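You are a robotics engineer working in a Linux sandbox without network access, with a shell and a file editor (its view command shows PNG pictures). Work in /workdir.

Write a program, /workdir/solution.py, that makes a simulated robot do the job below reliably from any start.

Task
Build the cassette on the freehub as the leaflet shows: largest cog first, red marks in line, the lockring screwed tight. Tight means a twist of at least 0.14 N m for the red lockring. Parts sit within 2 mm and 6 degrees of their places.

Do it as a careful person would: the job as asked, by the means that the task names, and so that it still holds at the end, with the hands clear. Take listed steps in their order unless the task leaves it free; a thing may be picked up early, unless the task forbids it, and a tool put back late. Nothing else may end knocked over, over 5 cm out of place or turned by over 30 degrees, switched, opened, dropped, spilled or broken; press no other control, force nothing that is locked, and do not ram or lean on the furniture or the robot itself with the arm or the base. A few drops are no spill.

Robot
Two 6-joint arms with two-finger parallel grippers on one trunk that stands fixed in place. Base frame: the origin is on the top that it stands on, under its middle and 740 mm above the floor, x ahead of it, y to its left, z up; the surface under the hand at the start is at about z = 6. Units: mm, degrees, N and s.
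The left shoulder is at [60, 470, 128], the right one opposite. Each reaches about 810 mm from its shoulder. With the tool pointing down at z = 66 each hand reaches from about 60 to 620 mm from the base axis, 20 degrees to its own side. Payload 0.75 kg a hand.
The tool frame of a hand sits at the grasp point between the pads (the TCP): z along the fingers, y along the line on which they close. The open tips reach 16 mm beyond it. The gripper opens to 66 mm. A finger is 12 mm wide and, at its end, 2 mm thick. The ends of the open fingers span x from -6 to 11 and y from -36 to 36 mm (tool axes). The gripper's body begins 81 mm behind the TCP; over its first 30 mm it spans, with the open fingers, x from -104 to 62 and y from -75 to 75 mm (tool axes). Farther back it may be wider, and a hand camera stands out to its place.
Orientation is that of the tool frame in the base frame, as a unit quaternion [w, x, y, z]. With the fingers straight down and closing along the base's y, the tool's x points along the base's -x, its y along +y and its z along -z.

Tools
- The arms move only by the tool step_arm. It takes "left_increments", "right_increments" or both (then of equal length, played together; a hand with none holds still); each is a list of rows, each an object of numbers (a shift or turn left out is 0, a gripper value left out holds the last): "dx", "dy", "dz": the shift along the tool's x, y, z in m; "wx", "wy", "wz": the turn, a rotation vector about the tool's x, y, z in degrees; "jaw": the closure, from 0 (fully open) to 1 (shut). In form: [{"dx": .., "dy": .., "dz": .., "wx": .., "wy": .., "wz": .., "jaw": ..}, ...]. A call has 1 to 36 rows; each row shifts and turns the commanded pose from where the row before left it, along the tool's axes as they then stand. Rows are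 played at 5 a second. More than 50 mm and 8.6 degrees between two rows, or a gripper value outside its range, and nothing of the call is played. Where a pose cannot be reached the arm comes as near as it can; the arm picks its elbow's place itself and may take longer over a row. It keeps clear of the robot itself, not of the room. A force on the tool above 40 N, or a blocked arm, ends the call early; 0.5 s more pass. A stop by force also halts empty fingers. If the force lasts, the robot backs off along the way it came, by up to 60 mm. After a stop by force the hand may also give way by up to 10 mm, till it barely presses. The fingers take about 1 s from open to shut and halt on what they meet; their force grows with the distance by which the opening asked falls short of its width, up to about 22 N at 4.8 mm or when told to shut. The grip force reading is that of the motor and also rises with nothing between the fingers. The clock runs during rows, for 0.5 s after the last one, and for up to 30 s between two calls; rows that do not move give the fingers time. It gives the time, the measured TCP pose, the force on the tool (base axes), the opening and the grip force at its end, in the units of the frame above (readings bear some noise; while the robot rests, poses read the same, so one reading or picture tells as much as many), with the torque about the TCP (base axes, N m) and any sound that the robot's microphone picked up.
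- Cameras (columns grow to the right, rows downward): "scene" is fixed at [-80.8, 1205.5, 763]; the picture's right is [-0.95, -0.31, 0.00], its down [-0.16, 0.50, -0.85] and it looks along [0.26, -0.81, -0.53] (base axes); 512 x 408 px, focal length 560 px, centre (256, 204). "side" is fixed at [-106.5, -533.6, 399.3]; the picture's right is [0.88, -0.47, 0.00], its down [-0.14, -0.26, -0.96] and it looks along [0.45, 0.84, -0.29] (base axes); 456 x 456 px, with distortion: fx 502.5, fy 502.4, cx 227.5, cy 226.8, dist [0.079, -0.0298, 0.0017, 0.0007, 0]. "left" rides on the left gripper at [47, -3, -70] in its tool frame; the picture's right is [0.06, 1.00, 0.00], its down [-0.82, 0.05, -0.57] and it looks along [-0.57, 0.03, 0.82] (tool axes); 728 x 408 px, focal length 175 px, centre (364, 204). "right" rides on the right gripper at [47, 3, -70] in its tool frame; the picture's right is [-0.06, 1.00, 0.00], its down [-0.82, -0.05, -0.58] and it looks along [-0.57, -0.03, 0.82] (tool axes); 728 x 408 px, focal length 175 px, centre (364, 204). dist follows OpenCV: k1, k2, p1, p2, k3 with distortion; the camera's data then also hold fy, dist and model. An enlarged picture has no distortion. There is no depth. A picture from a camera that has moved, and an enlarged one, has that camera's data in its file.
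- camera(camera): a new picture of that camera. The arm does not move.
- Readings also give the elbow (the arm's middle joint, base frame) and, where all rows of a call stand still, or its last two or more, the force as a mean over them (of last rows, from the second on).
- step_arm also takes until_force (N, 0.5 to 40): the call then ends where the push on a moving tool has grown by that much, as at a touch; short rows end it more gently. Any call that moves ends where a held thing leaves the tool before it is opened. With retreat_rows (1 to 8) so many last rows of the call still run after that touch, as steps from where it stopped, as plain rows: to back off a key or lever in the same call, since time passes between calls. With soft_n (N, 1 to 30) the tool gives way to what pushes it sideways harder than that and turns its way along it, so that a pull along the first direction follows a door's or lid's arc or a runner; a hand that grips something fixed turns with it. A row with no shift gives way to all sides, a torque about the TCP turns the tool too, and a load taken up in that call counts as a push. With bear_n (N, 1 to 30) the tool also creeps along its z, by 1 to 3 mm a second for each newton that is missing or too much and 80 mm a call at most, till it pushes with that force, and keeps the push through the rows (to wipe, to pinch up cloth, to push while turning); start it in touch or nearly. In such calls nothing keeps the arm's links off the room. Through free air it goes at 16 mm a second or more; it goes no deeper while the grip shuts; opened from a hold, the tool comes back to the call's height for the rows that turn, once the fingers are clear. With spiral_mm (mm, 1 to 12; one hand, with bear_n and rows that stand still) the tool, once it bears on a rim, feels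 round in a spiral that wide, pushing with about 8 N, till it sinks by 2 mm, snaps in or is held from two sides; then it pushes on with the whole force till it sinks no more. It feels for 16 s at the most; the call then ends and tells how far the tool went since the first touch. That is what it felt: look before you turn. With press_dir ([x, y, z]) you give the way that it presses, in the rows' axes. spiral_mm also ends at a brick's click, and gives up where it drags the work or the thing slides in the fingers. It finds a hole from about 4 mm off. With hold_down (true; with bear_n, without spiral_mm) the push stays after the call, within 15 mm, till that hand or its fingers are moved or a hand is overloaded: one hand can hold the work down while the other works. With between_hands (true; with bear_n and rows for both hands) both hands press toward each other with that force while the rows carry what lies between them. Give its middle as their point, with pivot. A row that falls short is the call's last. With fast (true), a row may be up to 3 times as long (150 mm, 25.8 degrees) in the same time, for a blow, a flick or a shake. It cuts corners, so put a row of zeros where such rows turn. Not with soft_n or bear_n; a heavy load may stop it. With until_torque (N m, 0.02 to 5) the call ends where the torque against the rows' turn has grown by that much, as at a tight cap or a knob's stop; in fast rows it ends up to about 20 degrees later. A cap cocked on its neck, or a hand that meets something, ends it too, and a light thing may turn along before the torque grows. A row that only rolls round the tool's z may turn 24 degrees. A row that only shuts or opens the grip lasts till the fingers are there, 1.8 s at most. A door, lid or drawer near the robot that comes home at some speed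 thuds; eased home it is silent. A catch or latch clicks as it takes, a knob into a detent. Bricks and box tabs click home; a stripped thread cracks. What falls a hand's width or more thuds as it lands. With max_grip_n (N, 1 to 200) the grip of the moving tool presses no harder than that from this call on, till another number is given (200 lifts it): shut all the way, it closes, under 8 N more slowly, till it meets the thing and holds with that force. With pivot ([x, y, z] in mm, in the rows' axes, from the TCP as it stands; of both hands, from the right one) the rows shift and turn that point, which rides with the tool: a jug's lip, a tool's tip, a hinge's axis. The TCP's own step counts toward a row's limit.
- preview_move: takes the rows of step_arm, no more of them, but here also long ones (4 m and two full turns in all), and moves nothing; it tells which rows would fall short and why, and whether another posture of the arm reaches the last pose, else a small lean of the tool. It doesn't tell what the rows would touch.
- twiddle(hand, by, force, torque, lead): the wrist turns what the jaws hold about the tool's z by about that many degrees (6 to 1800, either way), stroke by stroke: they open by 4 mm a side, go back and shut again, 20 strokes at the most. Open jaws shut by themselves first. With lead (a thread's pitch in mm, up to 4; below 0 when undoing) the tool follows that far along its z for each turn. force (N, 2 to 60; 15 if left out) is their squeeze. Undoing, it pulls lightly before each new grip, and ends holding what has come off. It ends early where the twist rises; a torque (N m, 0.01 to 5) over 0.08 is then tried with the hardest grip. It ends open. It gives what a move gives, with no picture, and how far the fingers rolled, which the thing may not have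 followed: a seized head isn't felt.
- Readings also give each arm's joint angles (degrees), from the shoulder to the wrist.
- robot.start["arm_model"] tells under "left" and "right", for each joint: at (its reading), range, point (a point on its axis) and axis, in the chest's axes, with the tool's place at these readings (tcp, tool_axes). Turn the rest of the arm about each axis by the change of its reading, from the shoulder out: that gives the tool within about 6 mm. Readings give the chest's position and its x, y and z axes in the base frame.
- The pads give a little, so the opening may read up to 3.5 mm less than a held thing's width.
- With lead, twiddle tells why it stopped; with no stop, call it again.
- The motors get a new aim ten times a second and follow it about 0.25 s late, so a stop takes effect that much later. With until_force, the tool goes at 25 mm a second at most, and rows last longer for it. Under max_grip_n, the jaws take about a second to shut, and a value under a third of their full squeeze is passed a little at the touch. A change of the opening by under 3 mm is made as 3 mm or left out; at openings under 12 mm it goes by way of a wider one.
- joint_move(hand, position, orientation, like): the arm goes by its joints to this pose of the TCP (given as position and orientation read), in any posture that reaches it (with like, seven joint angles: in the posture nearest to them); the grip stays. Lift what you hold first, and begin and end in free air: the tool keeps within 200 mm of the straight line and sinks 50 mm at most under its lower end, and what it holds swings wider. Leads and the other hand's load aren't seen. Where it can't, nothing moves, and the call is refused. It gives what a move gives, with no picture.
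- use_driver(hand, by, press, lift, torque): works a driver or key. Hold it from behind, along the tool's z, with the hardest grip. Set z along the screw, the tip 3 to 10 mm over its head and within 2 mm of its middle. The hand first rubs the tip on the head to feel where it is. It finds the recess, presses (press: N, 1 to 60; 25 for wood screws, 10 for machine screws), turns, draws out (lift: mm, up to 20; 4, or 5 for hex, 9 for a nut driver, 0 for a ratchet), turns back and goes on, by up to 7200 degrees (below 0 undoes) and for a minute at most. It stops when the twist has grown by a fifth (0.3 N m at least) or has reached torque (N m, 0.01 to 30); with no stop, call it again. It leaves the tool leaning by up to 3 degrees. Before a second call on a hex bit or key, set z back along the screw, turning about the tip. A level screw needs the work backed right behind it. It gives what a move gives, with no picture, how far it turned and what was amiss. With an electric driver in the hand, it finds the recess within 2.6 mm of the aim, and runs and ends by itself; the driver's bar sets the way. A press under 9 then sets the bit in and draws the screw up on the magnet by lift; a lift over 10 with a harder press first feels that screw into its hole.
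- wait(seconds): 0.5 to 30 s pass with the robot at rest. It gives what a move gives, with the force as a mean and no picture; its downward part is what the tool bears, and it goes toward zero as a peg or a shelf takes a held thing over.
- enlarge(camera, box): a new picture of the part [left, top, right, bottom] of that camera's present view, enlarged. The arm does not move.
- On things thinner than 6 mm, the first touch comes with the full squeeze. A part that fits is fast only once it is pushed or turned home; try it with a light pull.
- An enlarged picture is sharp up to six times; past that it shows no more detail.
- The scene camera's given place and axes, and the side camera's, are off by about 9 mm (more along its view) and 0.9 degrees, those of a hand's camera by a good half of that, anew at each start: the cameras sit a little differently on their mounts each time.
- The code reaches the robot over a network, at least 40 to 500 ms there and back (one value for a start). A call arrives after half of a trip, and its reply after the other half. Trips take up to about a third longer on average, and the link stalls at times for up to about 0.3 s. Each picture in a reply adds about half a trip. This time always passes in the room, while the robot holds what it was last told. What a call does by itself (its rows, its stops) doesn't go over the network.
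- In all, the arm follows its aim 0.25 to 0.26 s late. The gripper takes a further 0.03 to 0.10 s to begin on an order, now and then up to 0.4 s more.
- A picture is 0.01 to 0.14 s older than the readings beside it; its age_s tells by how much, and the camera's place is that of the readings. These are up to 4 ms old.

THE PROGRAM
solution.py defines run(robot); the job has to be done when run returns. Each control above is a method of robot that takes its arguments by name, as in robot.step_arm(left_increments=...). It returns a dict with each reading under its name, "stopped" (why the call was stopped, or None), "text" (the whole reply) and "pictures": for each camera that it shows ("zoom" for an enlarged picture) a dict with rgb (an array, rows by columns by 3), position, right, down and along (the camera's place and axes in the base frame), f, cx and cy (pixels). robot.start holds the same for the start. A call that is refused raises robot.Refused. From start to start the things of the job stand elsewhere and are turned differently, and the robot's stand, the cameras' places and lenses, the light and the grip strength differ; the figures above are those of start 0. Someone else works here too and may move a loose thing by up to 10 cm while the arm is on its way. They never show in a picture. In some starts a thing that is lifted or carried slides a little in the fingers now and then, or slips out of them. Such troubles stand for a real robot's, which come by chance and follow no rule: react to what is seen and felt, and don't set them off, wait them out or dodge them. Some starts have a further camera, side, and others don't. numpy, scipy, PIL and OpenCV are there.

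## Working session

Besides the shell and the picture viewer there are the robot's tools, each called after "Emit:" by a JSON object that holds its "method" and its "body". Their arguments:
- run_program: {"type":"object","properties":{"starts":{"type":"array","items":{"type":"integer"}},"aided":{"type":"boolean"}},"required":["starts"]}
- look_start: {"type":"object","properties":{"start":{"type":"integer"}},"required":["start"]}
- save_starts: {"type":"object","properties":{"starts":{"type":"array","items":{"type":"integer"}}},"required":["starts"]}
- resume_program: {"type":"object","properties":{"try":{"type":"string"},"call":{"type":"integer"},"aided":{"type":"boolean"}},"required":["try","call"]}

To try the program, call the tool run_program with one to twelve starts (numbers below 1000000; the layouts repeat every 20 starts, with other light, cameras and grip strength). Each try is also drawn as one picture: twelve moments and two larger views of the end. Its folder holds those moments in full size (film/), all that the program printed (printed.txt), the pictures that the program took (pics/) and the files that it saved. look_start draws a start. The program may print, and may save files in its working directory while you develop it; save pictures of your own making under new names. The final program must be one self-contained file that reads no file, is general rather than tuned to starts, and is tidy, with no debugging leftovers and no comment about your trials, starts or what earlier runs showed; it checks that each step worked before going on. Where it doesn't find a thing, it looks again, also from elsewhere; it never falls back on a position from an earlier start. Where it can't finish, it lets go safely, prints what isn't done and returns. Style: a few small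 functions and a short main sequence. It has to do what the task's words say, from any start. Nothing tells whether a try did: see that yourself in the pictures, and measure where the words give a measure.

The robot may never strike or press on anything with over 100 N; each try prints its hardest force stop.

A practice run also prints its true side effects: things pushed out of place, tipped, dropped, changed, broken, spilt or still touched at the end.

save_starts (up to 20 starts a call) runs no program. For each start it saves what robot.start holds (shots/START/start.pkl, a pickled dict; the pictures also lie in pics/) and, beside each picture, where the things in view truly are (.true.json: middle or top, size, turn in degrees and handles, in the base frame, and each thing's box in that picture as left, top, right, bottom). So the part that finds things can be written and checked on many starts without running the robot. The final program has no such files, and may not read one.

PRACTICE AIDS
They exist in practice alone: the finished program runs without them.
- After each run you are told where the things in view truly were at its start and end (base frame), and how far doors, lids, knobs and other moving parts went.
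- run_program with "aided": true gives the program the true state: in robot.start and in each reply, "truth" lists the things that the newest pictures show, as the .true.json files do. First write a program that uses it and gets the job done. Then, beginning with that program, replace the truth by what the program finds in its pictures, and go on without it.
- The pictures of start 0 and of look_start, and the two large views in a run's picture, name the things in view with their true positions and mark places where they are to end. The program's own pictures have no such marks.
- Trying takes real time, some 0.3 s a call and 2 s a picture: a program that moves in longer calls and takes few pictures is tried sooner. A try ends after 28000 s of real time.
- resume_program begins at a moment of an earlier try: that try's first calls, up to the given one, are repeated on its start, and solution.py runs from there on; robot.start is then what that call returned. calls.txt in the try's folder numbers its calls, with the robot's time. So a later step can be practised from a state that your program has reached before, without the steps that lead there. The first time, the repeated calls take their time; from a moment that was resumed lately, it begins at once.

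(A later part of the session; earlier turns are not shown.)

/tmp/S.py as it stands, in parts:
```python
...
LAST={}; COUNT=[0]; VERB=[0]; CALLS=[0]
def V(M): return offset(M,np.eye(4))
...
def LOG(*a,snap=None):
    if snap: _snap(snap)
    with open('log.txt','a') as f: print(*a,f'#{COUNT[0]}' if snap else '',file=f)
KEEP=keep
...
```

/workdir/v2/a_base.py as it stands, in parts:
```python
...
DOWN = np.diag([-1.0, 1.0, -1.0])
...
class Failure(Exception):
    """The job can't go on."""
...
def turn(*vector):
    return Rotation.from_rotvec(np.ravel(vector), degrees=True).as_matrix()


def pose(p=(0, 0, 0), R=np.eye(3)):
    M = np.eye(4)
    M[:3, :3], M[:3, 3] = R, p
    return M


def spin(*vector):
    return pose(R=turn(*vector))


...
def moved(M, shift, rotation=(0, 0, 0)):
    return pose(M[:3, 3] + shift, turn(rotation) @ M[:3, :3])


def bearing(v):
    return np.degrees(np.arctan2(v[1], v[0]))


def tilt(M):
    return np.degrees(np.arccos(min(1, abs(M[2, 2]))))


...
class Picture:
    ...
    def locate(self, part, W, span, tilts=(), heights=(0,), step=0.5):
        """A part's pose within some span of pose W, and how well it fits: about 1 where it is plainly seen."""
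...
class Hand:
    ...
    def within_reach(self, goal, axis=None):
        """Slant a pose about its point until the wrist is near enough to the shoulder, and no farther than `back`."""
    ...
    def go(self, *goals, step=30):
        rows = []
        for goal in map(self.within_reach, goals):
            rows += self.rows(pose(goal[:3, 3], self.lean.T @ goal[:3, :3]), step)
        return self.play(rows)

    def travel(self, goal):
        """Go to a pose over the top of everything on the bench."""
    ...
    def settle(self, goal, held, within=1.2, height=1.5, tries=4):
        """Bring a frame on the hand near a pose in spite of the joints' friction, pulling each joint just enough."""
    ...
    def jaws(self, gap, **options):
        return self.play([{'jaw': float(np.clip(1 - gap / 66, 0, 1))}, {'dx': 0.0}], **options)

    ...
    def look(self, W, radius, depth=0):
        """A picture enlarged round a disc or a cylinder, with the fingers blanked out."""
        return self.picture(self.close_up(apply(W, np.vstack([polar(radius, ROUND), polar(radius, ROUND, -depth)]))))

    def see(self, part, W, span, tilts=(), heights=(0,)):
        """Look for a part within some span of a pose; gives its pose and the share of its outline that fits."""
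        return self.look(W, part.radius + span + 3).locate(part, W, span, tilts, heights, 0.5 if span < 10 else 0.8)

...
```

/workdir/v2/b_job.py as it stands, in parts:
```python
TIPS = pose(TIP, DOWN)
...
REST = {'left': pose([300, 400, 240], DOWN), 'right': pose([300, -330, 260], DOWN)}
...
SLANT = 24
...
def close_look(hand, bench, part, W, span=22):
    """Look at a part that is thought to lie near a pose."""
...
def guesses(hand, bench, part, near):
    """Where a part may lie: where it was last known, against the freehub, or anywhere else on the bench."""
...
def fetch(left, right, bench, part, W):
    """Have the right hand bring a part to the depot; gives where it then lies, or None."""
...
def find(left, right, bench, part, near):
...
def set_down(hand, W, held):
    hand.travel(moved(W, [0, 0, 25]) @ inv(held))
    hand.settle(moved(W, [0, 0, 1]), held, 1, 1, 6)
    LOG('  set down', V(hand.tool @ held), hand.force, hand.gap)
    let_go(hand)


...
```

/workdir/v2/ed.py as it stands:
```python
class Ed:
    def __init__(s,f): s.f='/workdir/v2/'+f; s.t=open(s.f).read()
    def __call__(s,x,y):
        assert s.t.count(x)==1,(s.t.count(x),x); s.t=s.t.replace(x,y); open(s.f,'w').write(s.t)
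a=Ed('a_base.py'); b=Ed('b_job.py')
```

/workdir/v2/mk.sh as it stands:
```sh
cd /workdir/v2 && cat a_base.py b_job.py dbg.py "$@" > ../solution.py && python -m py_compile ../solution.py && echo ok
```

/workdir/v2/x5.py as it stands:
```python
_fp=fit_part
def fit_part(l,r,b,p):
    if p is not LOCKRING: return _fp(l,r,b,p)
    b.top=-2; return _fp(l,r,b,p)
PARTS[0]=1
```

```bash
cd /workdir/v2; python - <<'E'
from ed import *
a("""        \"\"\"Slant a pose about its point until the wrist is near enough to the shoulder, and no farther than `back`.\"\"\"
        while tilt(goal) < 39:
            wrist = goal[:3, 3] - 200 * self.lean.T @ goal[:3, 2]
            if wrist[0] < self.back and norm(wrist - self.shoulder) < self.reach:
                break
            outward = wrist - self.shoulder if wrist[0] < self.back else [1, 0, 0]
            about = np.cross(outward, [0, 0, 1]) if axis is None else axis
            goal = moved(goal, 0, about / norm(about))
        return goal
""","""        \"\"\"Slant a pose, then draw it back, until the wrist is near enough to the shoulder and short of `back`.\"\"\"
        for _ in range(150):
            wrist = goal[:3, 3] - 200 * self.lean.T @ goal[:3, 2]
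            clear = wrist[0] < self.back or tilt(goal) > 33
            if clear and norm(wrist - self.shoulder) < self.reach:
                break
            about = np.cross(wrist - self.shoulder if clear else [1, 0, 0], [0, 0, 1]) if axis is None else axis
            goal = moved(goal, 0, about / norm(about)) if tilt(goal) < 40 else moved(goal, [-1, 0, 0])
        return goal
""")
b("tilt(tips) > 39)","tilt(tips) > 40)")
b("""def find(left, right, bench, part, near):
    for W in guesses(left, bench, part, near):
        if W[0, 3] > bench.back + 25 or W[1, 3] < 0 and tilt(left.within_reach(pose(W[:3, 3], DOWN))) > SLANT:
            W = fetch(left, right, bench, part, W)
        W = W if W is None else close_look(left, bench, part, W, 30)
        if W is not None:
            return W
    raise Failure(f'the {part.name} is not in sight')
""","""def find(left, right, bench, part, near):
    \"\"\"Where a part lies, brought within the left hand's reach if need be.\"\"\"
    for _ in range(4):
        for W in guesses(left, bench, part, near):
            far = W[0, 3] > bench.back + 25 or W[1, 3] < 0 and tilt(left.within_reach(pose(W[:3, 3], DOWN))) > SLANT
            seen = fetch(left, right, bench, part, W) if far else close_look(left, bench, part, W, 30)
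            if seen is not None and not far:
                return seen
            if seen is not None:
                near = seen
                break
    raise Failure(f'the {part.name} is not in sight')
""")
b("""    \"\"\"Have the right hand bring a part to the depot; gives where it then lies, or None.\"\"\"
    left.travel(REST['left'])
    held, place = None, pose(bench.depot[:3, 3] + [0, 0, part.height + 1], turn(0, 0, 60))
    for attempt in range(4):
        W = close_look(right, bench, part, W, 55)
        held = None if W is None else take(right, bench, part, W, 7, 3 * attempt)
        if W is None or held is not None:
            break
    if held is not None:
        right.go(moved(right.tool, [-50, 0, 50]))
        set_down(right, place, held)
    right.travel(REST['right'])
    return None if held is None else place
""","""    \"\"\"Have the right hand bring a part to the depot; gives where to look for it next, or None if it is not there.\"\"\"
    left.travel(REST['left'])
    W = close_look(right, bench, part, W, 55)
    held = None if W is None else take(right, bench, part, W, 7, 6)
    if held is not None:
        W = pose(bench.depot[:3, 3] + [0, 0, part.height], turn(0, 0, 60))
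        right.go(moved(right.tool, [-50, 0, 50]))
        set_down(right, part, W, held)
    right.travel(REST['right'])
    return W
""")
b("""        W, share = hand.see(part, hand.tool @ held, 5, (5, 10), (-3, 0))
        LOG('  lifted', V(inv(hand.tool @ TIPS) @ W), round(share, 2), hand.gap, snap='lifted')
        if hand.gap > 10 and share > 0.45:
            unturn = 0 if part.teeth else bearing((hand.tool @ TIPS)[:3, 0]) - bearing(W[:3, 0])
            return inv(hand.tool) @ W @ spin(0, 0, unturn)
""","""        held = in_hand(hand, part, held)
        if held is not None:
            LOG('  lifted', V(inv(TIPS) @ held), round(LAST['q'], 2), hand.gap, snap='lifted')
            return held @ spin(0, 0, 0 if part.teeth else bearing((hand.tool @ TIPS)[:3, 0]) - bearing((hand.tool @ held)[:3, 0]))
""")
b("""def take(hand,""","""def in_hand(hand, part, held, pic=None):
    \"\"\"See how a part now sits in the hand; None if it is not there.\"\"\"
    pic = pic or hand.look(hand.tool @ held, part.radius + 12)
    W, share = pic.locate(part, hand.tool @ held, 5, (5, 10), (-6, -3, 0))
    if share < 0.6:
        W, share = pic.locate(part, hand.tool @ held, 10, (12, 24, 36), range(-12, 7, 6), 0.8)
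    return inv(hand.tool) @ W if hand.gap > 10 and share > 0.45 else None


def take(hand,""")
b("""    hand.jaws(hand.gap + 10)
""","""    hand.jaws(hand.gap + 18)
""")
b("""def set_down(hand, W, held):
    hand.travel(moved(W, [0, 0, 25]) @ inv(held))
    hand.settle(moved(W, [0, 0, 1]), held, 1, 1, 6)
""","""def set_down(hand, part, W, held):
    hand.travel(moved(W, [0, 0, 25]) @ inv(held))
    seen = in_hand(hand, part, held)
    held = held if seen is None else seen
    hand.settle(moved(W, [0, 0, 12]), held, 1.5, 2)
    hand.settle(moved(W, [0, 0, 3]), held, 1.5, 1.5)
""")
b("set_down(left, near, held)","set_down(left, part, near, held)")
b("""        share /= part.clarity
        if k == 0 or share < 0.6:
            W, share = pic.locate(part, hand.tool @ held, 4, (5, 10), (-6, -3, 0))
        if share < 0.6:
            W, share = pic.locate(part, hand.tool @ held, 10, (12, 24, 36), range(-12, 7, 6), 0.8)
        held = inv(hand.tool) @ W
        KEEP('over', pic, part=part.name, W=W, hub=hub, k=k)
        LOG('   held', V(inv(TIPS) @ held), round(share, 2), snap='held' if k == 0 else None)
        if hand.gap < 10 or share < 0.45:
            return False
""","""        held = inv(hand.tool) @ W if k and share > 0.6 * part.clarity and hand.gap > 10 else in_hand(hand, part, held, pic)
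        KEEP('over', pic, part=part.name, W=W, hub=hub, k=k)
        if held is None:
            LOG('   unseen', hand.gap, snap='unseen')
            return False
        W = hand.tool @ held
        LOG('   held', V(inv(TIPS) @ held), round(LAST['q'], 2), snap='held' if k == 0 else None)
""")
b("(12, 24, 36), (-4, 4), 1)","(15, 30, 45), (-12, -4, 4), 1)")
E
sh mk.sh x5.py
```

```text
ok
```

Emit:
{"method": "run_program", "body": {"starts": [2,6,10,11,12,13,14,15,16,17,18,19]}}

```text
start 2: the program ran to its end; ended at 512 s after 244 calls; force stops 0; side effects: none; picture: runs/041_start2/film.png
truly, at the start (base frame, mm): gold base shim middle [295.0, 30.0, 21.0], turned -90.0 degrees; nineteen-tooth cog middle [245.0, 355.0, 21.0], turned -98.0 degrees; black cog spacer middle [225.0, 100.0, 21.0], turned -90.0 degrees; eighteen-tooth cog middle [455.0, 145.0, 21.0], turned -91.0 degrees; black cog spacer middle [225.0, 30.0, 21.0], turned -90.0 degrees; seventeen-tooth cog middle [350.0, 465.0, 21.0], turned -84.0 degrees; black cog spacer middle [225.0, -40.0, 21.0], turned -90.0 degrees; sixteen-tooth cog middle [455.0, 355.0, 21.0], turned -94.0 degrees; black cog spacer middle [295.0, 100.0, 21.0], turned -90.0 degrees; fifteen-tooth cog middle [455.0, 45.0, 21.0], turned -87.0 degrees; black cog spacer middle [295.0, -40.0, 21.0], turned -90.0 degrees; fourteen-tooth cog middle [455.0, 465.0, 21.0], turned -97.0 degrees; black cog spacer middle [365.0, 100.0, 21.0], turned -90.0 degrees; thirteen-tooth cog middle [245.0, 465.0, 21.0], turned -90.0 degrees; black cog spacer middle [365.0, 30.0, 21.0], turned -90.0 degrees; twelve-tooth cog middle [350.0, 355.0, 21.0], turned -83.0 degrees
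truly, at the end (base frame, mm): gold base shim middle [310.0, 215.0, 35.0], turned -94.0 degrees; nineteen-tooth cog middle [245.0, 355.0, 21.0], turned -98.0 degrees; black cog spacer middle [225.0, 100.0, 21.0], turned -90.0 degrees; eighteen-tooth cog middle [455.0, 145.0, 21.0], turned -91.0 degrees; black cog spacer middle [225.0, 30.0, 21.0], turned -90.0 degrees; seventeen-tooth cog middle [350.0, 465.0, 21.0], turned -84.0 degrees; black cog spacer middle [225.0, -40.0, 21.0], turned -90.0 degrees; sixteen-tooth cog middle [455.0, 355.0, 21.0], turned -94.0 degrees; black cog spacer middle [295.0, 100.0, 21.0], turned -90.0 degrees; fifteen-tooth cog middle [455.0, 45.0, 21.0], turned -87.0 degrees; black cog spacer middle [295.0, -40.0, 21.0], turned -90.0 degrees; fourteen-tooth cog middle [455.0, 465.0, 21.0], turned -97.0 degrees; black cog spacer middle [365.0, 100.0, 21.0], turned -90.0 degrees; thirteen-tooth cog middle [245.0, 465.0, 21.0], turned -90.0 degrees; black cog spacer middle [365.0, 30.0, 21.0], turned -90.0 degrees; twelve-tooth cog middle [350.0, 355.0, 21.0], turned -83.0 degrees

start 6: the program ran to its end; ended at 411 s after 168 calls; force stops 0; side effects: none; picture: runs/041_start6/film.png
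truly, at the start (base frame, mm): gold base shim middle [295.0, 30.0, 21.0], turned -90.0 degrees; nineteen-tooth cog middle [245.0, 355.0, 21.0], turned -98.0 degrees; black cog spacer middle [225.0, 100.0, 21.0], turned -90.0 degrees; eighteen-tooth cog middle [455.0, 145.0, 21.0], turned -91.0 degrees; black cog spacer middle [225.0, 30.0, 21.0], turned -90.0 degrees; seventeen-tooth cog middle [350.0, 465.0, 21.0], turned -84.0 degrees; black cog spacer middle [225.0, -40.0, 21.0], turned -90.0 degrees; sixteen-tooth cog middle [455.0, 355.0, 21.0], turned -94.0 degrees; black cog spacer middle [295.0, 100.0, 21.0], turned -90.0 degrees; fifteen-tooth cog middle [455.0, 45.0, 21.0], turned -87.0 degrees; black cog spacer middle [295.0, -40.0, 21.0], turned -90.0 degrees; fourteen-tooth cog middle [455.0, 465.0, 21.0], turned -97.0 degrees; black cog spacer middle [365.0, 100.0, 21.0], turned -90.0 degrees; thirteen-tooth cog middle [245.0, 465.0, 21.0], turned -90.0 degrees; black cog spacer middle [365.0, 30.0, 21.0], turned -90.0 degrees; twelve-tooth cog middle [350.0, 355.0, 21.0], turned -83.0 degrees
truly, at the end (base frame, mm): gold base shim middle [310.0, 215.0, 35.0], turned -13.0 degrees; nineteen-tooth cog middle [245.0, 355.0, 21.0], turned -98.0 degrees; black cog spacer middle [225.0, 100.0, 21.0], turned -90.0 degrees; eighteen-tooth cog middle [455.0, 145.0, 21.0], turned -91.0 degrees; black cog spacer middle [225.0, 30.0, 21.0], turned -90.0 degrees; seventeen-tooth cog middle [350.0, 465.0, 21.0], turned -84.0 degrees; black cog spacer middle [225.0, -40.0, 21.0], turned -90.0 degrees; sixteen-tooth cog middle [455.0, 355.0, 21.0], turned -94.0 degrees; black cog spacer middle [295.0, 100.0, 21.0], turned -90.0 degrees; fifteen-tooth cog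 middle [455.0, 45.0, 21.0], turned -87.0 degrees; black cog spacer middle [295.0, -40.0, 21.0], turned -90.0 degrees; fourteen-tooth cog middle [455.0, 465.0, 21.0], turned -97.0 degrees; black cog spacer middle [365.0, 100.0, 21.0], turned -90.0 degrees; thirteen-tooth cog middle [245.0, 465.0, 21.0], turned -90.0 degrees; black cog spacer middle [365.0, 30.0, 21.0], turned -90.0 degrees; twelve-tooth cog middle [350.0, 355.0, 21.0], turned -83.0 degrees

start 10: the program ran to its end; ended at 322 s after 170 calls; force stops 0; side effects: none; picture: runs/041_start10/film.png
truly, at the start (base frame, mm): gold base shim middle [295.0, 30.0, 21.0], turned -90.0 degrees; nineteen-tooth cog middle [245.0, 355.0, 21.0], turned -98.0 degrees; black cog spacer middle [225.0, 100.0, 21.0], turned -90.0 degrees; eighteen-tooth cog middle [454.0, 146.0, 21.0], turned -96.0 degrees; black cog spacer middle [225.0, 30.0, 21.0], turned -90.0 degrees; seventeen-tooth cog middle [350.0, 465.0, 21.0], turned -84.0 degrees; black cog spacer middle [225.0, -40.0, 21.0], turned -90.0 degrees; sixteen-tooth cog middle [455.0, 355.0, 21.0], turned -94.0 degrees; black cog spacer middle [295.0, 100.0, 21.0], turned -90.0 degrees; fifteen-tooth cog middle [455.0, 45.0, 21.0], turned -87.0 degrees; black cog spacer middle [295.0, -40.0, 21.0], turned -90.0 degrees; fourteen-tooth cog middle [455.0, 465.0, 21.0], turned -97.0 degrees; black cog spacer middle [365.0, 100.0, 21.0], turned -90.0 degrees; thirteen-tooth cog middle [245.0, 465.0, 21.0], turned -90.0 degrees; black cog spacer middle [365.0, 30.0, 21.0], turned -90.0 degrees; twelve-tooth cog middle [350.0, 355.0, 21.0], turned -83.0 degrees
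truly, at the end (base frame, mm): gold base shim middle [310.0, 215.0, 35.0], turned -81.0 degrees; nineteen-tooth cog middle [245.0, 355.0, 21.0], turned -98.0 degrees; black cog spacer middle [225.0, 100.0, 21.0], turned -90.0 degrees; eighteen-tooth cog middle [454.0, 146.0, 21.0], turned -96.0 degrees; black cog spacer middle [225.0, 30.0, 21.0], turned -90.0 degrees; seventeen-tooth cog middle [350.0, 465.0, 21.0], turned -84.0 degrees; black cog spacer middle [225.0, -40.0, 21.0], turned -90.0 degrees; sixteen-tooth cog middle [455.0, 355.0, 21.0], turned -94.0 degrees; black cog spacer middle [295.0, 100.0, 21.0], turned -90.0 degrees; fifteen-tooth cog middle [455.0, 45.0, 21.0], turned -87.0 degrees; black cog spacer middle [295.0, -40.0, 21.0], turned -90.0 degrees; fourteen-tooth cog middle [455.0, 465.0, 21.0], turned -97.0 degrees; black cog spacer middle [365.0, 100.0, 21.0], turned -90.0 degrees; thirteen-tooth cog middle [245.0, 465.0, 21.0], turned -90.0 degrees; black cog spacer middle [365.0, 30.0, 21.0], turned -90.0 degrees; twelve-tooth cog middle [350.0, 355.0, 21.0], turned -83.0 degrees

start 11: the program ran to its end; ended at 346 s after 177 calls; force stops 0; side effects: pressed on hs fork with the arm or base; picture: runs/041_start11/film.png
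truly, at the start (base frame, mm): gold base shim middle [295.0, 30.0, 21.0], turned -90.0 degrees; nineteen-tooth cog middle [245.0, 355.0, 21.0], turned -98.0 degrees; black cog spacer middle [225.0, 100.0, 21.0], turned -90.0 degrees; eighteen-tooth cog middle [455.0, 145.0, 21.0], turned -91.0 degrees; black cog spacer middle [225.0, 30.0, 21.0], turned -90.0 degrees; seventeen-tooth cog middle [350.0, 465.0, 21.0], turned -84.0 degrees; black cog spacer middle [225.0, -40.0, 21.0], turned -90.0 degrees; sixteen-tooth cog middle [455.0, 355.0, 21.0], turned -94.0 degrees; black cog spacer middle [295.0, 100.0, 21.0], turned -90.0 degrees; fifteen-tooth cog middle [455.0, 45.0, 21.0], turned -87.0 degrees; black cog spacer middle [295.0, -40.0, 21.0], turned -90.0 degrees; fourteen-tooth cog middle [455.0, 465.0, 21.0], turned -97.0 degrees; black cog spacer middle [365.0, 100.0, 21.0], turned -90.0 degrees; thirteen-tooth cog middle [245.0, 465.0, 21.0], turned -90.0 degrees; black cog spacer middle [365.0, 30.0, 21.0], turned -90.0 degrees; twelve-tooth cog middle [350.0, 355.0, 21.0], turned -83.0 degrees
truly, at the end (base frame, mm): gold base shim middle [310.0, 215.0, 35.0], turned -95.0 degrees; nineteen-tooth cog middle [245.0, 355.0, 21.0], turned -98.0 degrees; black cog spacer middle [225.0, 100.0, 21.0], turned -90.0 degrees; eighteen-tooth cog middle [455.0, 145.0, 21.0], turned -91.0 degrees; black cog spacer middle [225.0, 30.0, 21.0], turned -90.0 degrees; seventeen-tooth cog middle [350.0, 465.0, 21.0], turned -84.0 degrees; black cog spacer middle [225.0, -40.0, 21.0], turned -90.0 degrees; sixteen-tooth cog middle [455.0, 355.0, 21.0], turned -94.0 degrees; black cog spacer middle [295.0, 100.0, 21.0], turned -90.0 degrees; fifteen-tooth cog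 middle [455.0, 45.0, 21.0], turned -87.0 degrees; black cog spacer middle [295.0, -40.0, 21.0], turned -90.0 degrees; fourteen-tooth cog middle [455.0, 465.0, 21.0], turned -97.0 degrees; black cog spacer middle [365.0, 100.0, 21.0], turned -90.0 degrees; thirteen-tooth cog middle [245.0, 465.0, 21.0], turned -90.0 degrees; black cog spacer middle [365.0, 30.0, 21.0], turned -90.0 degrees; twelve-tooth cog middle [350.0, 355.0, 21.0], turned -83.0 degrees

start 12: the program ran to its end; ended at 292 s after 185 calls; force stops 0; side effects: none; picture: runs/041_start12/film.png
truly, at the start (base frame, mm): gold base shim middle [295.0, 30.0, 21.0], turned -90.0 degrees; nineteen-tooth cog middle [245.0, 355.0, 21.0], turned -98.0 degrees; black cog spacer middle [225.0, 100.0, 21.0], turned -90.0 degrees; eighteen-tooth cog middle [455.0, 145.0, 21.0], turned -91.0 degrees; black cog spacer middle [225.0, 30.0, 21.0], turned -90.0 degrees; seventeen-tooth cog middle [350.0, 465.0, 21.0], turned -84.0 degrees; black cog spacer middle [225.0, -40.0, 21.0], turned -90.0 degrees; sixteen-tooth cog middle [455.0, 355.0, 21.0], turned -94.0 degrees; black cog spacer middle [295.0, 100.0, 21.0], turned -90.0 degrees; fifteen-tooth cog middle [455.0, 45.0, 21.0], turned -87.0 degrees; black cog spacer middle [295.0, -40.0, 21.0], turned -90.0 degrees; fourteen-tooth cog middle [455.0, 465.0, 21.0], turned -97.0 degrees; black cog spacer middle [365.0, 100.0, 21.0], turned -90.0 degrees; thirteen-tooth cog middle [245.0, 465.0, 21.0], turned -90.0 degrees; black cog spacer middle [365.0, 30.0, 21.0], turned -90.0 degrees; twelve-tooth cog middle [350.0, 355.0, 21.0], turned -83.0 degrees
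truly, at the end (base frame, mm): gold base shim middle [310.0, 215.0, 35.0], turned -94.0 degrees; nineteen-tooth cog middle [245.0, 355.0, 21.0], turned -98.0 degrees; black cog spacer middle [225.0, 100.0, 21.0], turned -90.0 degrees; eighteen-tooth cog middle [455.0, 145.0, 21.0], turned -91.0 degrees; black cog spacer middle [225.0, 30.0, 21.0], turned -90.0 degrees; seventeen-tooth cog middle [350.0, 465.0, 21.0], turned -84.0 degrees; black cog spacer middle [225.0, -40.0, 21.0], turned -90.0 degrees; sixteen-tooth cog middle [455.0, 355.0, 21.0], turned -94.0 degrees; black cog spacer middle [295.0, 100.0, 21.0], turned -90.0 degrees; fifteen-tooth cog middle [455.0, 45.0, 21.0], turned -87.0 degrees; black cog spacer middle [295.0, -40.0, 21.0], turned -90.0 degrees; fourteen-tooth cog middle [455.0, 465.0, 21.0], turned -97.0 degrees; black cog spacer middle [365.0, 100.0, 21.0], turned -90.0 degrees; thirteen-tooth cog middle [245.0, 465.0, 21.0], turned -90.0 degrees; black cog spacer middle [365.0, 30.0, 21.0], turned -90.0 degrees; twelve-tooth cog middle [350.0, 355.0, 21.0], turned -83.0 degrees

start 13: the program ran to its end; ended at 493 s after 254 calls; force stops 0; side effects: none; picture: runs/041_start13/film.png
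truly, at the start (base frame, mm): gold base shim middle [245.0, 30.0, 21.0], turned -90.0 degrees; nineteen-tooth cog middle [195.0, 355.0, 21.0], turned -98.0 degrees; black cog spacer middle [175.0, 100.0, 21.0], turned -90.0 degrees; eighteen-tooth cog middle [405.0, 146.0, 21.0], turned -83.0 degrees; black cog spacer middle [175.0, 30.0, 21.0], turned -90.0 degrees; seventeen-tooth cog middle [300.0, 465.0, 21.0], turned -84.0 degrees; black cog spacer middle [175.0, -40.0, 21.0], turned -90.0 degrees; sixteen-tooth cog middle [405.0, 355.0, 21.0], turned -94.0 degrees; black cog spacer middle [245.0, 100.0, 21.0], turned -90.0 degrees; fifteen-tooth cog middle [405.0, 45.0, 21.0], turned -87.0 degrees; black cog spacer middle [245.0, -40.0, 21.0], turned -90.0 degrees; fourteen-tooth cog middle [405.0, 465.0, 21.0], turned -97.0 degrees; black cog spacer middle [315.0, 100.0, 21.0], turned -90.0 degrees; thirteen-tooth cog middle [195.0, 465.0, 21.0], turned -90.0 degrees; black cog spacer middle [315.0, 30.0, 21.0], turned -90.0 degrees; twelve-tooth cog middle [300.0, 355.0, 21.0], turned -83.0 degrees
truly, at the end (base frame, mm): gold base shim middle [260.0, 215.0, 35.0], turned -94.0 degrees; nineteen-tooth cog middle [195.0, 355.0, 21.0], turned -98.0 degrees; black cog spacer middle [175.0, 100.0, 21.0], turned -90.0 degrees; eighteen-tooth cog middle [405.0, 146.0, 21.0], turned -83.0 degrees; black cog spacer middle [175.0, 30.0, 21.0], turned -90.0 degrees; seventeen-tooth cog middle [300.0, 465.0, 21.0], turned -84.0 degrees; black cog spacer middle [175.0, -40.0, 21.0], turned -90.0 degrees; sixteen-tooth cog middle [405.0, 355.0, 21.0], turned -94.0 degrees; black cog spacer middle [245.0, 100.0, 21.0], turned -90.0 degrees; fifteen-tooth cog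 middle [405.0, 45.0, 21.0], turned -87.0 degrees; black cog spacer middle [245.0, -40.0, 21.0], turned -90.0 degrees; fourteen-tooth cog middle [405.0, 465.0, 21.0], turned -97.0 degrees; black cog spacer middle [315.0, 100.0, 21.0], turned -90.0 degrees; thirteen-tooth cog middle [195.0, 465.0, 21.0], turned -90.0 degrees; black cog spacer middle [315.0, 30.0, 21.0], turned -90.0 degrees; twelve-tooth cog middle [300.0, 355.0, 21.0], turned -83.0 degrees

start 14: the program ran to its end; ended at 536 s after 262 calls; force stops 0; side effects: none; picture: runs/041_start14/film.png
truly, at the start (base frame, mm): gold base shim middle [295.0, 30.0, 21.0], turned -90.0 degrees; nineteen-tooth cog middle [245.0, 355.0, 21.0], turned -98.0 degrees; black cog spacer middle [225.0, 100.0, 21.0], turned -90.0 degrees; eighteen-tooth cog middle [455.0, 145.0, 21.0], turned -91.0 degrees; black cog spacer middle [225.0, 30.0, 21.0], turned -90.0 degrees; seventeen-tooth cog middle [350.0, 465.0, 21.0], turned -84.0 degrees; black cog spacer middle [225.0, -40.0, 21.0], turned -90.0 degrees; sixteen-tooth cog middle [455.0, 355.0, 21.0], turned -94.0 degrees; black cog spacer middle [295.0, 100.0, 21.0], turned -90.0 degrees; fifteen-tooth cog middle [455.0, 45.0, 21.0], turned -87.0 degrees; black cog spacer middle [295.0, -40.0, 21.0], turned -90.0 degrees; fourteen-tooth cog middle [455.0, 465.0, 21.0], turned -97.0 degrees; black cog spacer middle [365.0, 100.0, 21.0], turned -90.0 degrees; thirteen-tooth cog middle [245.0, 465.0, 21.0], turned -90.0 degrees; black cog spacer middle [365.0, 30.0, 21.0], turned -90.0 degrees; twelve-tooth cog middle [350.0, 355.0, 21.0], turned -83.0 degrees
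truly, at the end (base frame, mm): gold base shim middle [310.0, 215.0, 35.0], turned -99.0 degrees; nineteen-tooth cog middle [245.0, 355.0, 21.0], turned -98.0 degrees; black cog spacer middle [225.0, 100.0, 21.0], turned -90.0 degrees; eighteen-tooth cog middle [455.0, 144.0, 21.0], turned -93.0 degrees; black cog spacer middle [225.0, 30.0, 21.0], turned -90.0 degrees; seventeen-tooth cog middle [350.0, 465.0, 21.0], turned -84.0 degrees; black cog spacer middle [225.0, -40.0, 21.0], turned -90.0 degrees; sixteen-tooth cog middle [455.0, 355.0, 21.0], turned -94.0 degrees; black cog spacer middle [295.0, 100.0, 21.0], turned -90.0 degrees; fifteen-tooth cog middle [455.0, 45.0, 21.0], turned -87.0 degrees; black cog spacer middle [295.0, -40.0, 21.0], turned -90.0 degrees; fourteen-tooth cog middle [455.0, 465.0, 21.0], turned -97.0 degrees; black cog spacer middle [365.0, 100.0, 21.0], turned -90.0 degrees; thirteen-tooth cog middle [245.0, 465.0, 21.0], turned -90.0 degrees; black cog spacer middle [365.0, 30.0, 21.0], turned -90.0 degrees; twelve-tooth cog middle [350.0, 355.0, 21.0], turned -83.0 degrees

start 15: the program ran to its end; ended at 57 s after 35 calls; force stops 0; side effects: none; picture: runs/041_start15/film.png
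truly, at the start (base frame, mm): gold base shim middle [295.0, 30.0, 21.0], turned -90.0 degrees; nineteen-tooth cog middle [245.0, 355.0, 21.0], turned -98.0 degrees; black cog spacer middle [225.0, 100.0, 21.0], turned -90.0 degrees; eighteen-tooth cog middle [455.0, 145.0, 21.0], turned -91.0 degrees; black cog spacer middle [225.0, 30.0, 21.0], turned -90.0 degrees; seventeen-tooth cog middle [350.0, 465.0, 21.0], turned -84.0 degrees; black cog spacer middle [225.0, -40.0, 21.0], turned -90.0 degrees; sixteen-tooth cog middle [455.0, 355.0, 21.0], turned -94.0 degrees; black cog spacer middle [295.0, 100.0, 21.0], turned -90.0 degrees; fifteen-tooth cog middle [455.0, 45.0, 21.0], turned -87.0 degrees; black cog spacer middle [295.0, -40.0, 21.0], turned -90.0 degrees; fourteen-tooth cog middle [455.0, 465.0, 21.0], turned -97.0 degrees; black cog spacer middle [365.0, 100.0, 21.0], turned -90.0 degrees; thirteen-tooth cog middle [245.0, 465.0, 21.0], turned -90.0 degrees; black cog spacer middle [365.0, 30.0, 21.0], turned -90.0 degrees; twelve-tooth cog middle [350.0, 355.0, 21.0], turned -83.0 degrees
truly, at the end (base frame, mm): gold base shim middle [295.0, 30.0, 21.0], turned -90.0 degrees; nineteen-tooth cog middle [245.0, 355.0, 21.0], turned -98.0 degrees; black cog spacer middle [225.0, 100.0, 21.0], turned -90.0 degrees; eighteen-tooth cog middle [455.0, 145.0, 21.0], turned -91.0 degrees; black cog spacer middle [225.0, 30.0, 21.0], turned -90.0 degrees; seventeen-tooth cog middle [350.0, 465.0, 21.0], turned -84.0 degrees; black cog spacer middle [225.0, -40.0, 21.0], turned -90.0 degrees; sixteen-tooth cog middle [455.0, 355.0, 21.0], turned -94.0 degrees; black cog spacer middle [295.0, 100.0, 21.0], turned -90.0 degrees; fifteen-tooth cog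 middle [455.0, 45.0, 21.0], turned -87.0 degrees; black cog spacer middle [295.0, -40.0, 21.0], turned -90.0 degrees; fourteen-tooth cog middle [455.0, 465.0, 21.0], turned -97.0 degrees; black cog spacer middle [365.0, 100.0, 21.0], turned -90.0 degrees; thirteen-tooth cog middle [245.0, 465.0, 21.0], turned -90.0 degrees; black cog spacer middle [365.0, 30.0, 21.0], turned -90.0 degrees; twelve-tooth cog middle [350.0, 355.0, 21.0], turned -83.0 degrees

start 16: the program ran to its end; ended at 554 s after 305 calls; force stops 0; side effects: none; picture: runs/041_start16/film.png
truly, at the start (base frame, mm): gold base shim middle [295.0, 30.0, 21.0], turned -90.0 degrees; nineteen-tooth cog middle [245.0, 355.0, 21.0], turned -98.0 degrees; black cog spacer middle [225.0, 100.0, 21.0], turned -90.0 degrees; eighteen-tooth cog middle [455.0, 145.0, 21.0], turned -91.0 degrees; black cog spacer middle [225.0, 30.0, 21.0], turned -90.0 degrees; seventeen-tooth cog middle [350.0, 465.0, 21.0], turned -84.0 degrees; black cog spacer middle [225.0, -40.0, 21.0], turned -90.0 degrees; sixteen-tooth cog middle [455.0, 355.0, 21.0], turned -94.0 degrees; black cog spacer middle [295.0, 100.0, 21.0], turned -90.0 degrees; fifteen-tooth cog middle [455.0, 45.0, 21.0], turned -87.0 degrees; black cog spacer middle [295.0, -40.0, 21.0], turned -90.0 degrees; fourteen-tooth cog middle [455.0, 465.0, 21.0], turned -97.0 degrees; black cog spacer middle [365.0, 100.0, 21.0], turned -90.0 degrees; thirteen-tooth cog middle [244.0, 466.0, 21.0], turned -91.0 degrees; black cog spacer middle [365.0, 30.0, 21.0], turned -90.0 degrees; twelve-tooth cog middle [350.0, 355.0, 21.0], turned -83.0 degrees
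truly, at the end (base frame, mm): gold base shim middle [310.0, 215.0, 35.0], turned -94.0 degrees; nineteen-tooth cog middle [245.0, 355.0, 21.0], turned -98.0 degrees; black cog spacer middle [225.0, 100.0, 21.0], turned -90.0 degrees; eighteen-tooth cog middle [455.0, 145.0, 21.0], turned -91.0 degrees; black cog spacer middle [225.0, 30.0, 21.0], turned -90.0 degrees; seventeen-tooth cog middle [350.0, 465.0, 21.0], turned -84.0 degrees; black cog spacer middle [225.0, -40.0, 21.0], turned -90.0 degrees; sixteen-tooth cog middle [455.0, 355.0, 21.0], turned -94.0 degrees; black cog spacer middle [295.0, 100.0, 21.0], turned -90.0 degrees; fifteen-tooth cog middle [455.0, 45.0, 21.0], turned -87.0 degrees; black cog spacer middle [295.0, -40.0, 21.0], turned -90.0 degrees; fourteen-tooth cog middle [455.0, 465.0, 21.0], turned -97.0 degrees; black cog spacer middle [365.0, 100.0, 21.0], turned -90.0 degrees; thirteen-tooth cog middle [244.0, 466.0, 21.0], turned -91.0 degrees; black cog spacer middle [365.0, 30.0, 21.0], turned -90.0 degrees; twelve-tooth cog middle [350.0, 355.0, 21.0], turned -83.0 degrees

start 17: the program ran to its end; ended at 379 s after 238 calls; force stops 0; side effects: none; picture: runs/041_start17/film.png
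truly, at the start (base frame, mm): gold base shim middle [295.0, 30.0, 21.0], turned -90.0 degrees; nineteen-tooth cog middle [245.0, 355.0, 21.0], turned -98.0 degrees; black cog spacer middle [225.0, 100.0, 21.0], turned -90.0 degrees; eighteen-tooth cog middle [455.0, 145.0, 21.0], turned -91.0 degrees; black cog spacer middle [225.0, 30.0, 21.0], turned -90.0 degrees; seventeen-tooth cog middle [350.0, 465.0, 21.0], turned -84.0 degrees; black cog spacer middle [225.0, -40.0, 21.0], turned -90.0 degrees; sixteen-tooth cog middle [455.0, 355.0, 21.0], turned -94.0 degrees; black cog spacer middle [295.0, 100.0, 21.0], turned -90.0 degrees; fifteen-tooth cog middle [455.0, 45.0, 21.0], turned -87.0 degrees; black cog spacer middle [295.0, -40.0, 21.0], turned -90.0 degrees; fourteen-tooth cog middle [455.0, 465.0, 21.0], turned -97.0 degrees; black cog spacer middle [365.0, 100.0, 21.0], turned -90.0 degrees; thirteen-tooth cog middle [245.0, 465.0, 21.0], turned -90.0 degrees; black cog spacer middle [365.0, 30.0, 21.0], turned -90.0 degrees; twelve-tooth cog middle [350.0, 355.0, 21.0], turned -83.0 degrees
truly, at the end (base frame, mm): gold base shim middle [310.0, 215.0, 35.0], turned -119.0 degrees; nineteen-tooth cog middle [245.0, 355.0, 21.0], turned -98.0 degrees; black cog spacer middle [225.0, 100.0, 21.0], turned -90.0 degrees; eighteen-tooth cog middle [455.0, 145.0, 21.0], turned -91.0 degrees; black cog spacer middle [225.0, 30.0, 21.0], turned -90.0 degrees; seventeen-tooth cog middle [350.0, 465.0, 21.0], turned -84.0 degrees; black cog spacer middle [225.0, -40.0, 21.0], turned -90.0 degrees; sixteen-tooth cog middle [455.0, 355.0, 21.0], turned -94.0 degrees; black cog spacer middle [295.0, 100.0, 21.0], turned -90.0 degrees; fifteen-tooth cog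 middle [455.0, 45.0, 21.0], turned -87.0 degrees; black cog spacer middle [295.0, -40.0, 21.0], turned -90.0 degrees; fourteen-tooth cog middle [455.0, 465.0, 21.0], turned -97.0 degrees; black cog spacer middle [365.0, 100.0, 21.0], turned -90.0 degrees; thirteen-tooth cog middle [245.0, 465.0, 21.0], turned -90.0 degrees; black cog spacer middle [365.0, 30.0, 21.0], turned -90.0 degrees; twelve-tooth cog middle [350.0, 355.0, 21.0], turned -83.0 degrees

start 18: the program ran to its end; ended at 370 s after 226 calls; force stops 0; side effects: hs tube tipped; hs tube was pushed out of place; picture: runs/041_start18/film.png
truly, at the start (base frame, mm): gold base shim middle [295.0, 30.0, 21.0], turned -90.0 degrees; nineteen-tooth cog middle [245.0, 355.0, 21.0], turned -98.0 degrees; black cog spacer middle [225.0, 100.0, 21.0], turned -90.0 degrees; eighteen-tooth cog middle [455.0, 145.0, 21.0], turned -91.0 degrees; black cog spacer middle [225.0, 30.0, 21.0], turned -90.0 degrees; seventeen-tooth cog middle [350.0, 465.0, 21.0], turned -84.0 degrees; black cog spacer middle [225.0, -40.0, 21.0], turned -90.0 degrees; sixteen-tooth cog middle [455.0, 355.0, 21.0], turned -94.0 degrees; black cog spacer middle [295.0, 100.0, 21.0], turned -90.0 degrees; fifteen-tooth cog middle [455.0, 45.0, 21.0], turned -87.0 degrees; black cog spacer middle [295.0, -40.0, 21.0], turned -90.0 degrees; fourteen-tooth cog middle [455.0, 465.0, 21.0], turned -97.0 degrees; black cog spacer middle [365.0, 100.0, 21.0], turned -90.0 degrees; thirteen-tooth cog middle [245.0, 465.0, 21.0], turned -90.0 degrees; black cog spacer middle [365.0, 30.0, 21.0], turned -90.0 degrees; twelve-tooth cog middle [350.0, 355.0, 21.0], turned -83.0 degrees
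truly, at the end (base frame, mm): gold base shim middle [310.0, 215.0, 35.0], turned -94.0 degrees; nineteen-tooth cog middle [245.0, 355.0, 21.0], turned -98.0 degrees; black cog spacer middle [225.0, 100.0, 21.0], turned -90.0 degrees; eighteen-tooth cog middle [455.0, 145.0, 21.0], turned -91.0 degrees; black cog spacer middle [225.0, 30.0, 21.0], turned -90.0 degrees; seventeen-tooth cog middle [350.0, 465.0, 21.0], turned -84.0 degrees; black cog spacer middle [225.0, -40.0, 21.0], turned -90.0 degrees; sixteen-tooth cog middle [455.0, 355.0, 21.0], turned -94.0 degrees; black cog spacer middle [295.0, 100.0, 21.0], turned -90.0 degrees; fifteen-tooth cog middle [455.0, 45.0, 21.0], turned -87.0 degrees; black cog spacer middle [295.0, -40.0, 21.0], turned -90.0 degrees; fourteen-tooth cog middle [455.0, 465.0, 21.0], turned -97.0 degrees; black cog spacer middle [365.0, 100.0, 21.0], turned -90.0 degrees; thirteen-tooth cog middle [245.0, 465.0, 21.0], turned -90.0 degrees; black cog spacer middle [365.0, 30.0, 21.0], turned -90.0 degrees; twelve-tooth cog middle [350.0, 355.0, 21.0], turned -83.0 degrees

start 19: the program ran to its end; ended at 345 s after 210 calls; force stops 0; side effects: none; picture: runs/041_start19/film.png
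truly, at the start (base frame, mm): gold base shim middle [295.0, 30.0, 21.0], turned -90.0 degrees; nineteen-tooth cog middle [245.0, 355.0, 21.0], turned -98.0 degrees; black cog spacer middle [225.0, 100.0, 21.0], turned -90.0 degrees; eighteen-tooth cog middle [455.0, 145.0, 21.0], turned -91.0 degrees; black cog spacer middle [225.0, 30.0, 21.0], turned -90.0 degrees; seventeen-tooth cog middle [350.0, 465.0, 21.0], turned -84.0 degrees; black cog spacer middle [225.0, -40.0, 21.0], turned -90.0 degrees; sixteen-tooth cog middle [455.0, 355.0, 21.0], turned -94.0 degrees; black cog spacer middle [295.0, 100.0, 21.0], turned -90.0 degrees; fifteen-tooth cog middle [455.0, 45.0, 21.0], turned -87.0 degrees; black cog spacer middle [295.0, -40.0, 21.0], turned -90.0 degrees; fourteen-tooth cog middle [455.0, 465.0, 21.0], turned -97.0 degrees; black cog spacer middle [365.0, 100.0, 21.0], turned -90.0 degrees; thirteen-tooth cog middle [245.0, 465.0, 21.0], turned -90.0 degrees; black cog spacer middle [365.0, 30.0, 21.0], turned -90.0 degrees; twelve-tooth cog middle [350.0, 355.0, 21.0], turned -83.0 degrees
truly, at the end (base frame, mm): gold base shim middle [310.0, 215.0, 35.0], turned -98.0 degrees; nineteen-tooth cog middle [245.0, 355.0, 21.0], turned -98.0 degrees; black cog spacer middle [225.0, 100.0, 21.0], turned -90.0 degrees; eighteen-tooth cog middle [455.0, 145.0, 21.0], turned -91.0 degrees; black cog spacer middle [225.0, 30.0, 21.0], turned -90.0 degrees; seventeen-tooth cog middle [350.0, 465.0, 21.0], turned -84.0 degrees; black cog spacer middle [225.0, -40.0, 21.0], turned -90.0 degrees; sixteen-tooth cog middle [455.0, 355.0, 21.0], turned -94.0 degrees; black cog spacer middle [295.0, 100.0, 21.0], turned -90.0 degrees; fifteen-tooth cog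 middle [455.0, 45.0, 21.0], turned -87.0 degrees; black cog spacer middle [295.0, -40.0, 21.0], turned -90.0 degrees; fourteen-tooth cog middle [455.0, 465.0, 21.0], turned -97.0 degrees; black cog spacer middle [365.0, 100.0, 21.0], turned -90.0 degrees; thirteen-tooth cog middle [245.0, 465.0, 21.0], turned -90.0 degrees; black cog spacer middle [365.0, 30.0, 21.0], turned -90.0 degrees; twelve-tooth cog middle [350.0, 355.0, 21.0], turned -83.0 degrees
```

```bash
cd /workdir; python v2/sm.py 041 | grep -v '^$' | paste -sd' ' | sed 's/== /\n/g' | cut -c1-250; for s in 10 11 12 13 14 16 17 18 19; do echo -n "$s "; grep -E "scan.*\] (0\.[6-9]|1\.)" runs/041_start$s/log.txt | head -1; done; cat runs/041_start15/log.txt | cut -c1-120 | grep -v stock
```

```text
041_start2 go c17 z7.6 m0.12k3 s0.55#8 lo c61 scan1.0#26 z6.1/t30 SETDOWN foun0.46#30 scan0.66#34 z5.6/t53 m0.38k2 TQ TQ DONE 511.8 189 
041_start6 go c17 z8.7 m0.18k2 s0.54#8 lo c66 scan1.01#27 foun0.23#28 scan1.02#29 foun0#30 FAILED the lockring is not in sight 
041_start10 go c17 z7.6 m0.21k2 s0.7#8 lo c56 scan1.08#12 z8.8 m0.36k1 TQ TQ DONE 321.4 132 
041_start11 go c17 z8.8 m0.21k2 s0.68#8 lo c67 scan1.0#27 STOP:and): the arm was blocke near0#29 LAG LAG LAG NOGRIP STOP:and): the arm was blocke STOP:and): the arm was blocke STOP:and): the arm was blocke NOGRIP STOP:and): the arm was blocke LAG STO
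041_start12 go c17 z6.5 m0.06k2 s0.68#8 lo c49 scan1.02#12 z8.5 m0.27k3 TQ TQ DONE 292.4 145 
041_start13 go c15 z7.8 m0.12k3 s0.7#8 lo c74 scan0.92#27 z5.7/t34 SETDOWN z7.9 m0.26k1 TQ DONE 493.1 204 
041_start14 go c17 z8.6 m0.14k3 s0.68#8 lo c58 scan0.91#27 z3.6/t31 SETDOWN z6.4 m0.33k4 | scan0.5#56 scan0.45#83 scan0.47#96 FAILED the lockring is not in sight 
041_start15 FAILED the freehub is not in sight 
041_start16 go c17 z7.4 m0.17k4 s0.57#8 lo c65 scan1.08#26 z7.3/t31 SETDOWN z9.2 m0.37k5 DROP DROP FAILED the lockring does not get tight 
041_start17 go c17 z7.5 m0.18k2 s0.7#8 lo c49 scan0.46#16 scan1.02#27 z7.3/t32 SETDOWN z7.6 m0.30k4 TQ TQ DONE 379.4 185 
041_start18 go c17 z9.1 m0.12k2 s0.54#8 lo c48 scan0.59#18 near0#20 z2.7/t16 SETDOWN z8.5 m0.23k2 TQ TQ DONE 369.7 176 
041_start19 go c17 z7.1 m0.19k2 s0.7#8 lo c52 scan0.99#9 z9.2/t9 m0.35k3 TQ TQ DONE 345.0 170
10   scan [202.82 235.64   2.94   2.37  -0.75  -0.01] 1.08 #12
11   scan [602.43 -38.32   5.68  -0.77  -1.54   0.  ] 1.0 #27
12   scan [116.21  38.85   9.91   0.52  -0.24  -0.  ] 1.02 #12
13   scan [562.85 -44.94   5.07  -1.33  -0.65  -0.  ] 0.92 #27
14   scan [540.65 -46.25   2.78  -0.23  -1.47   0.  ] 0.91 #27
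16   scan [546.48 -54.5    5.75  -0.54  -0.51  -0.  ] 1.08 #26
17   scan [557.04 -21.     7.8    0.39  -2.48   0.  ] 1.02 #27
18 19   scan [359.48 181.49   3.87   0.27   0.54  -0.  ] 0.99 #9
hub [295.25 190.2   71.8    0.     0.     0.  ] 0.36 #1
hub [286.49 197.    71.8    0.     0.     0.  ] 0.35 #2
hub [277.31 184.53  71.8    0.     0.     0.  ] 0.06 #3
FAILED the freehub is not in sight 
```

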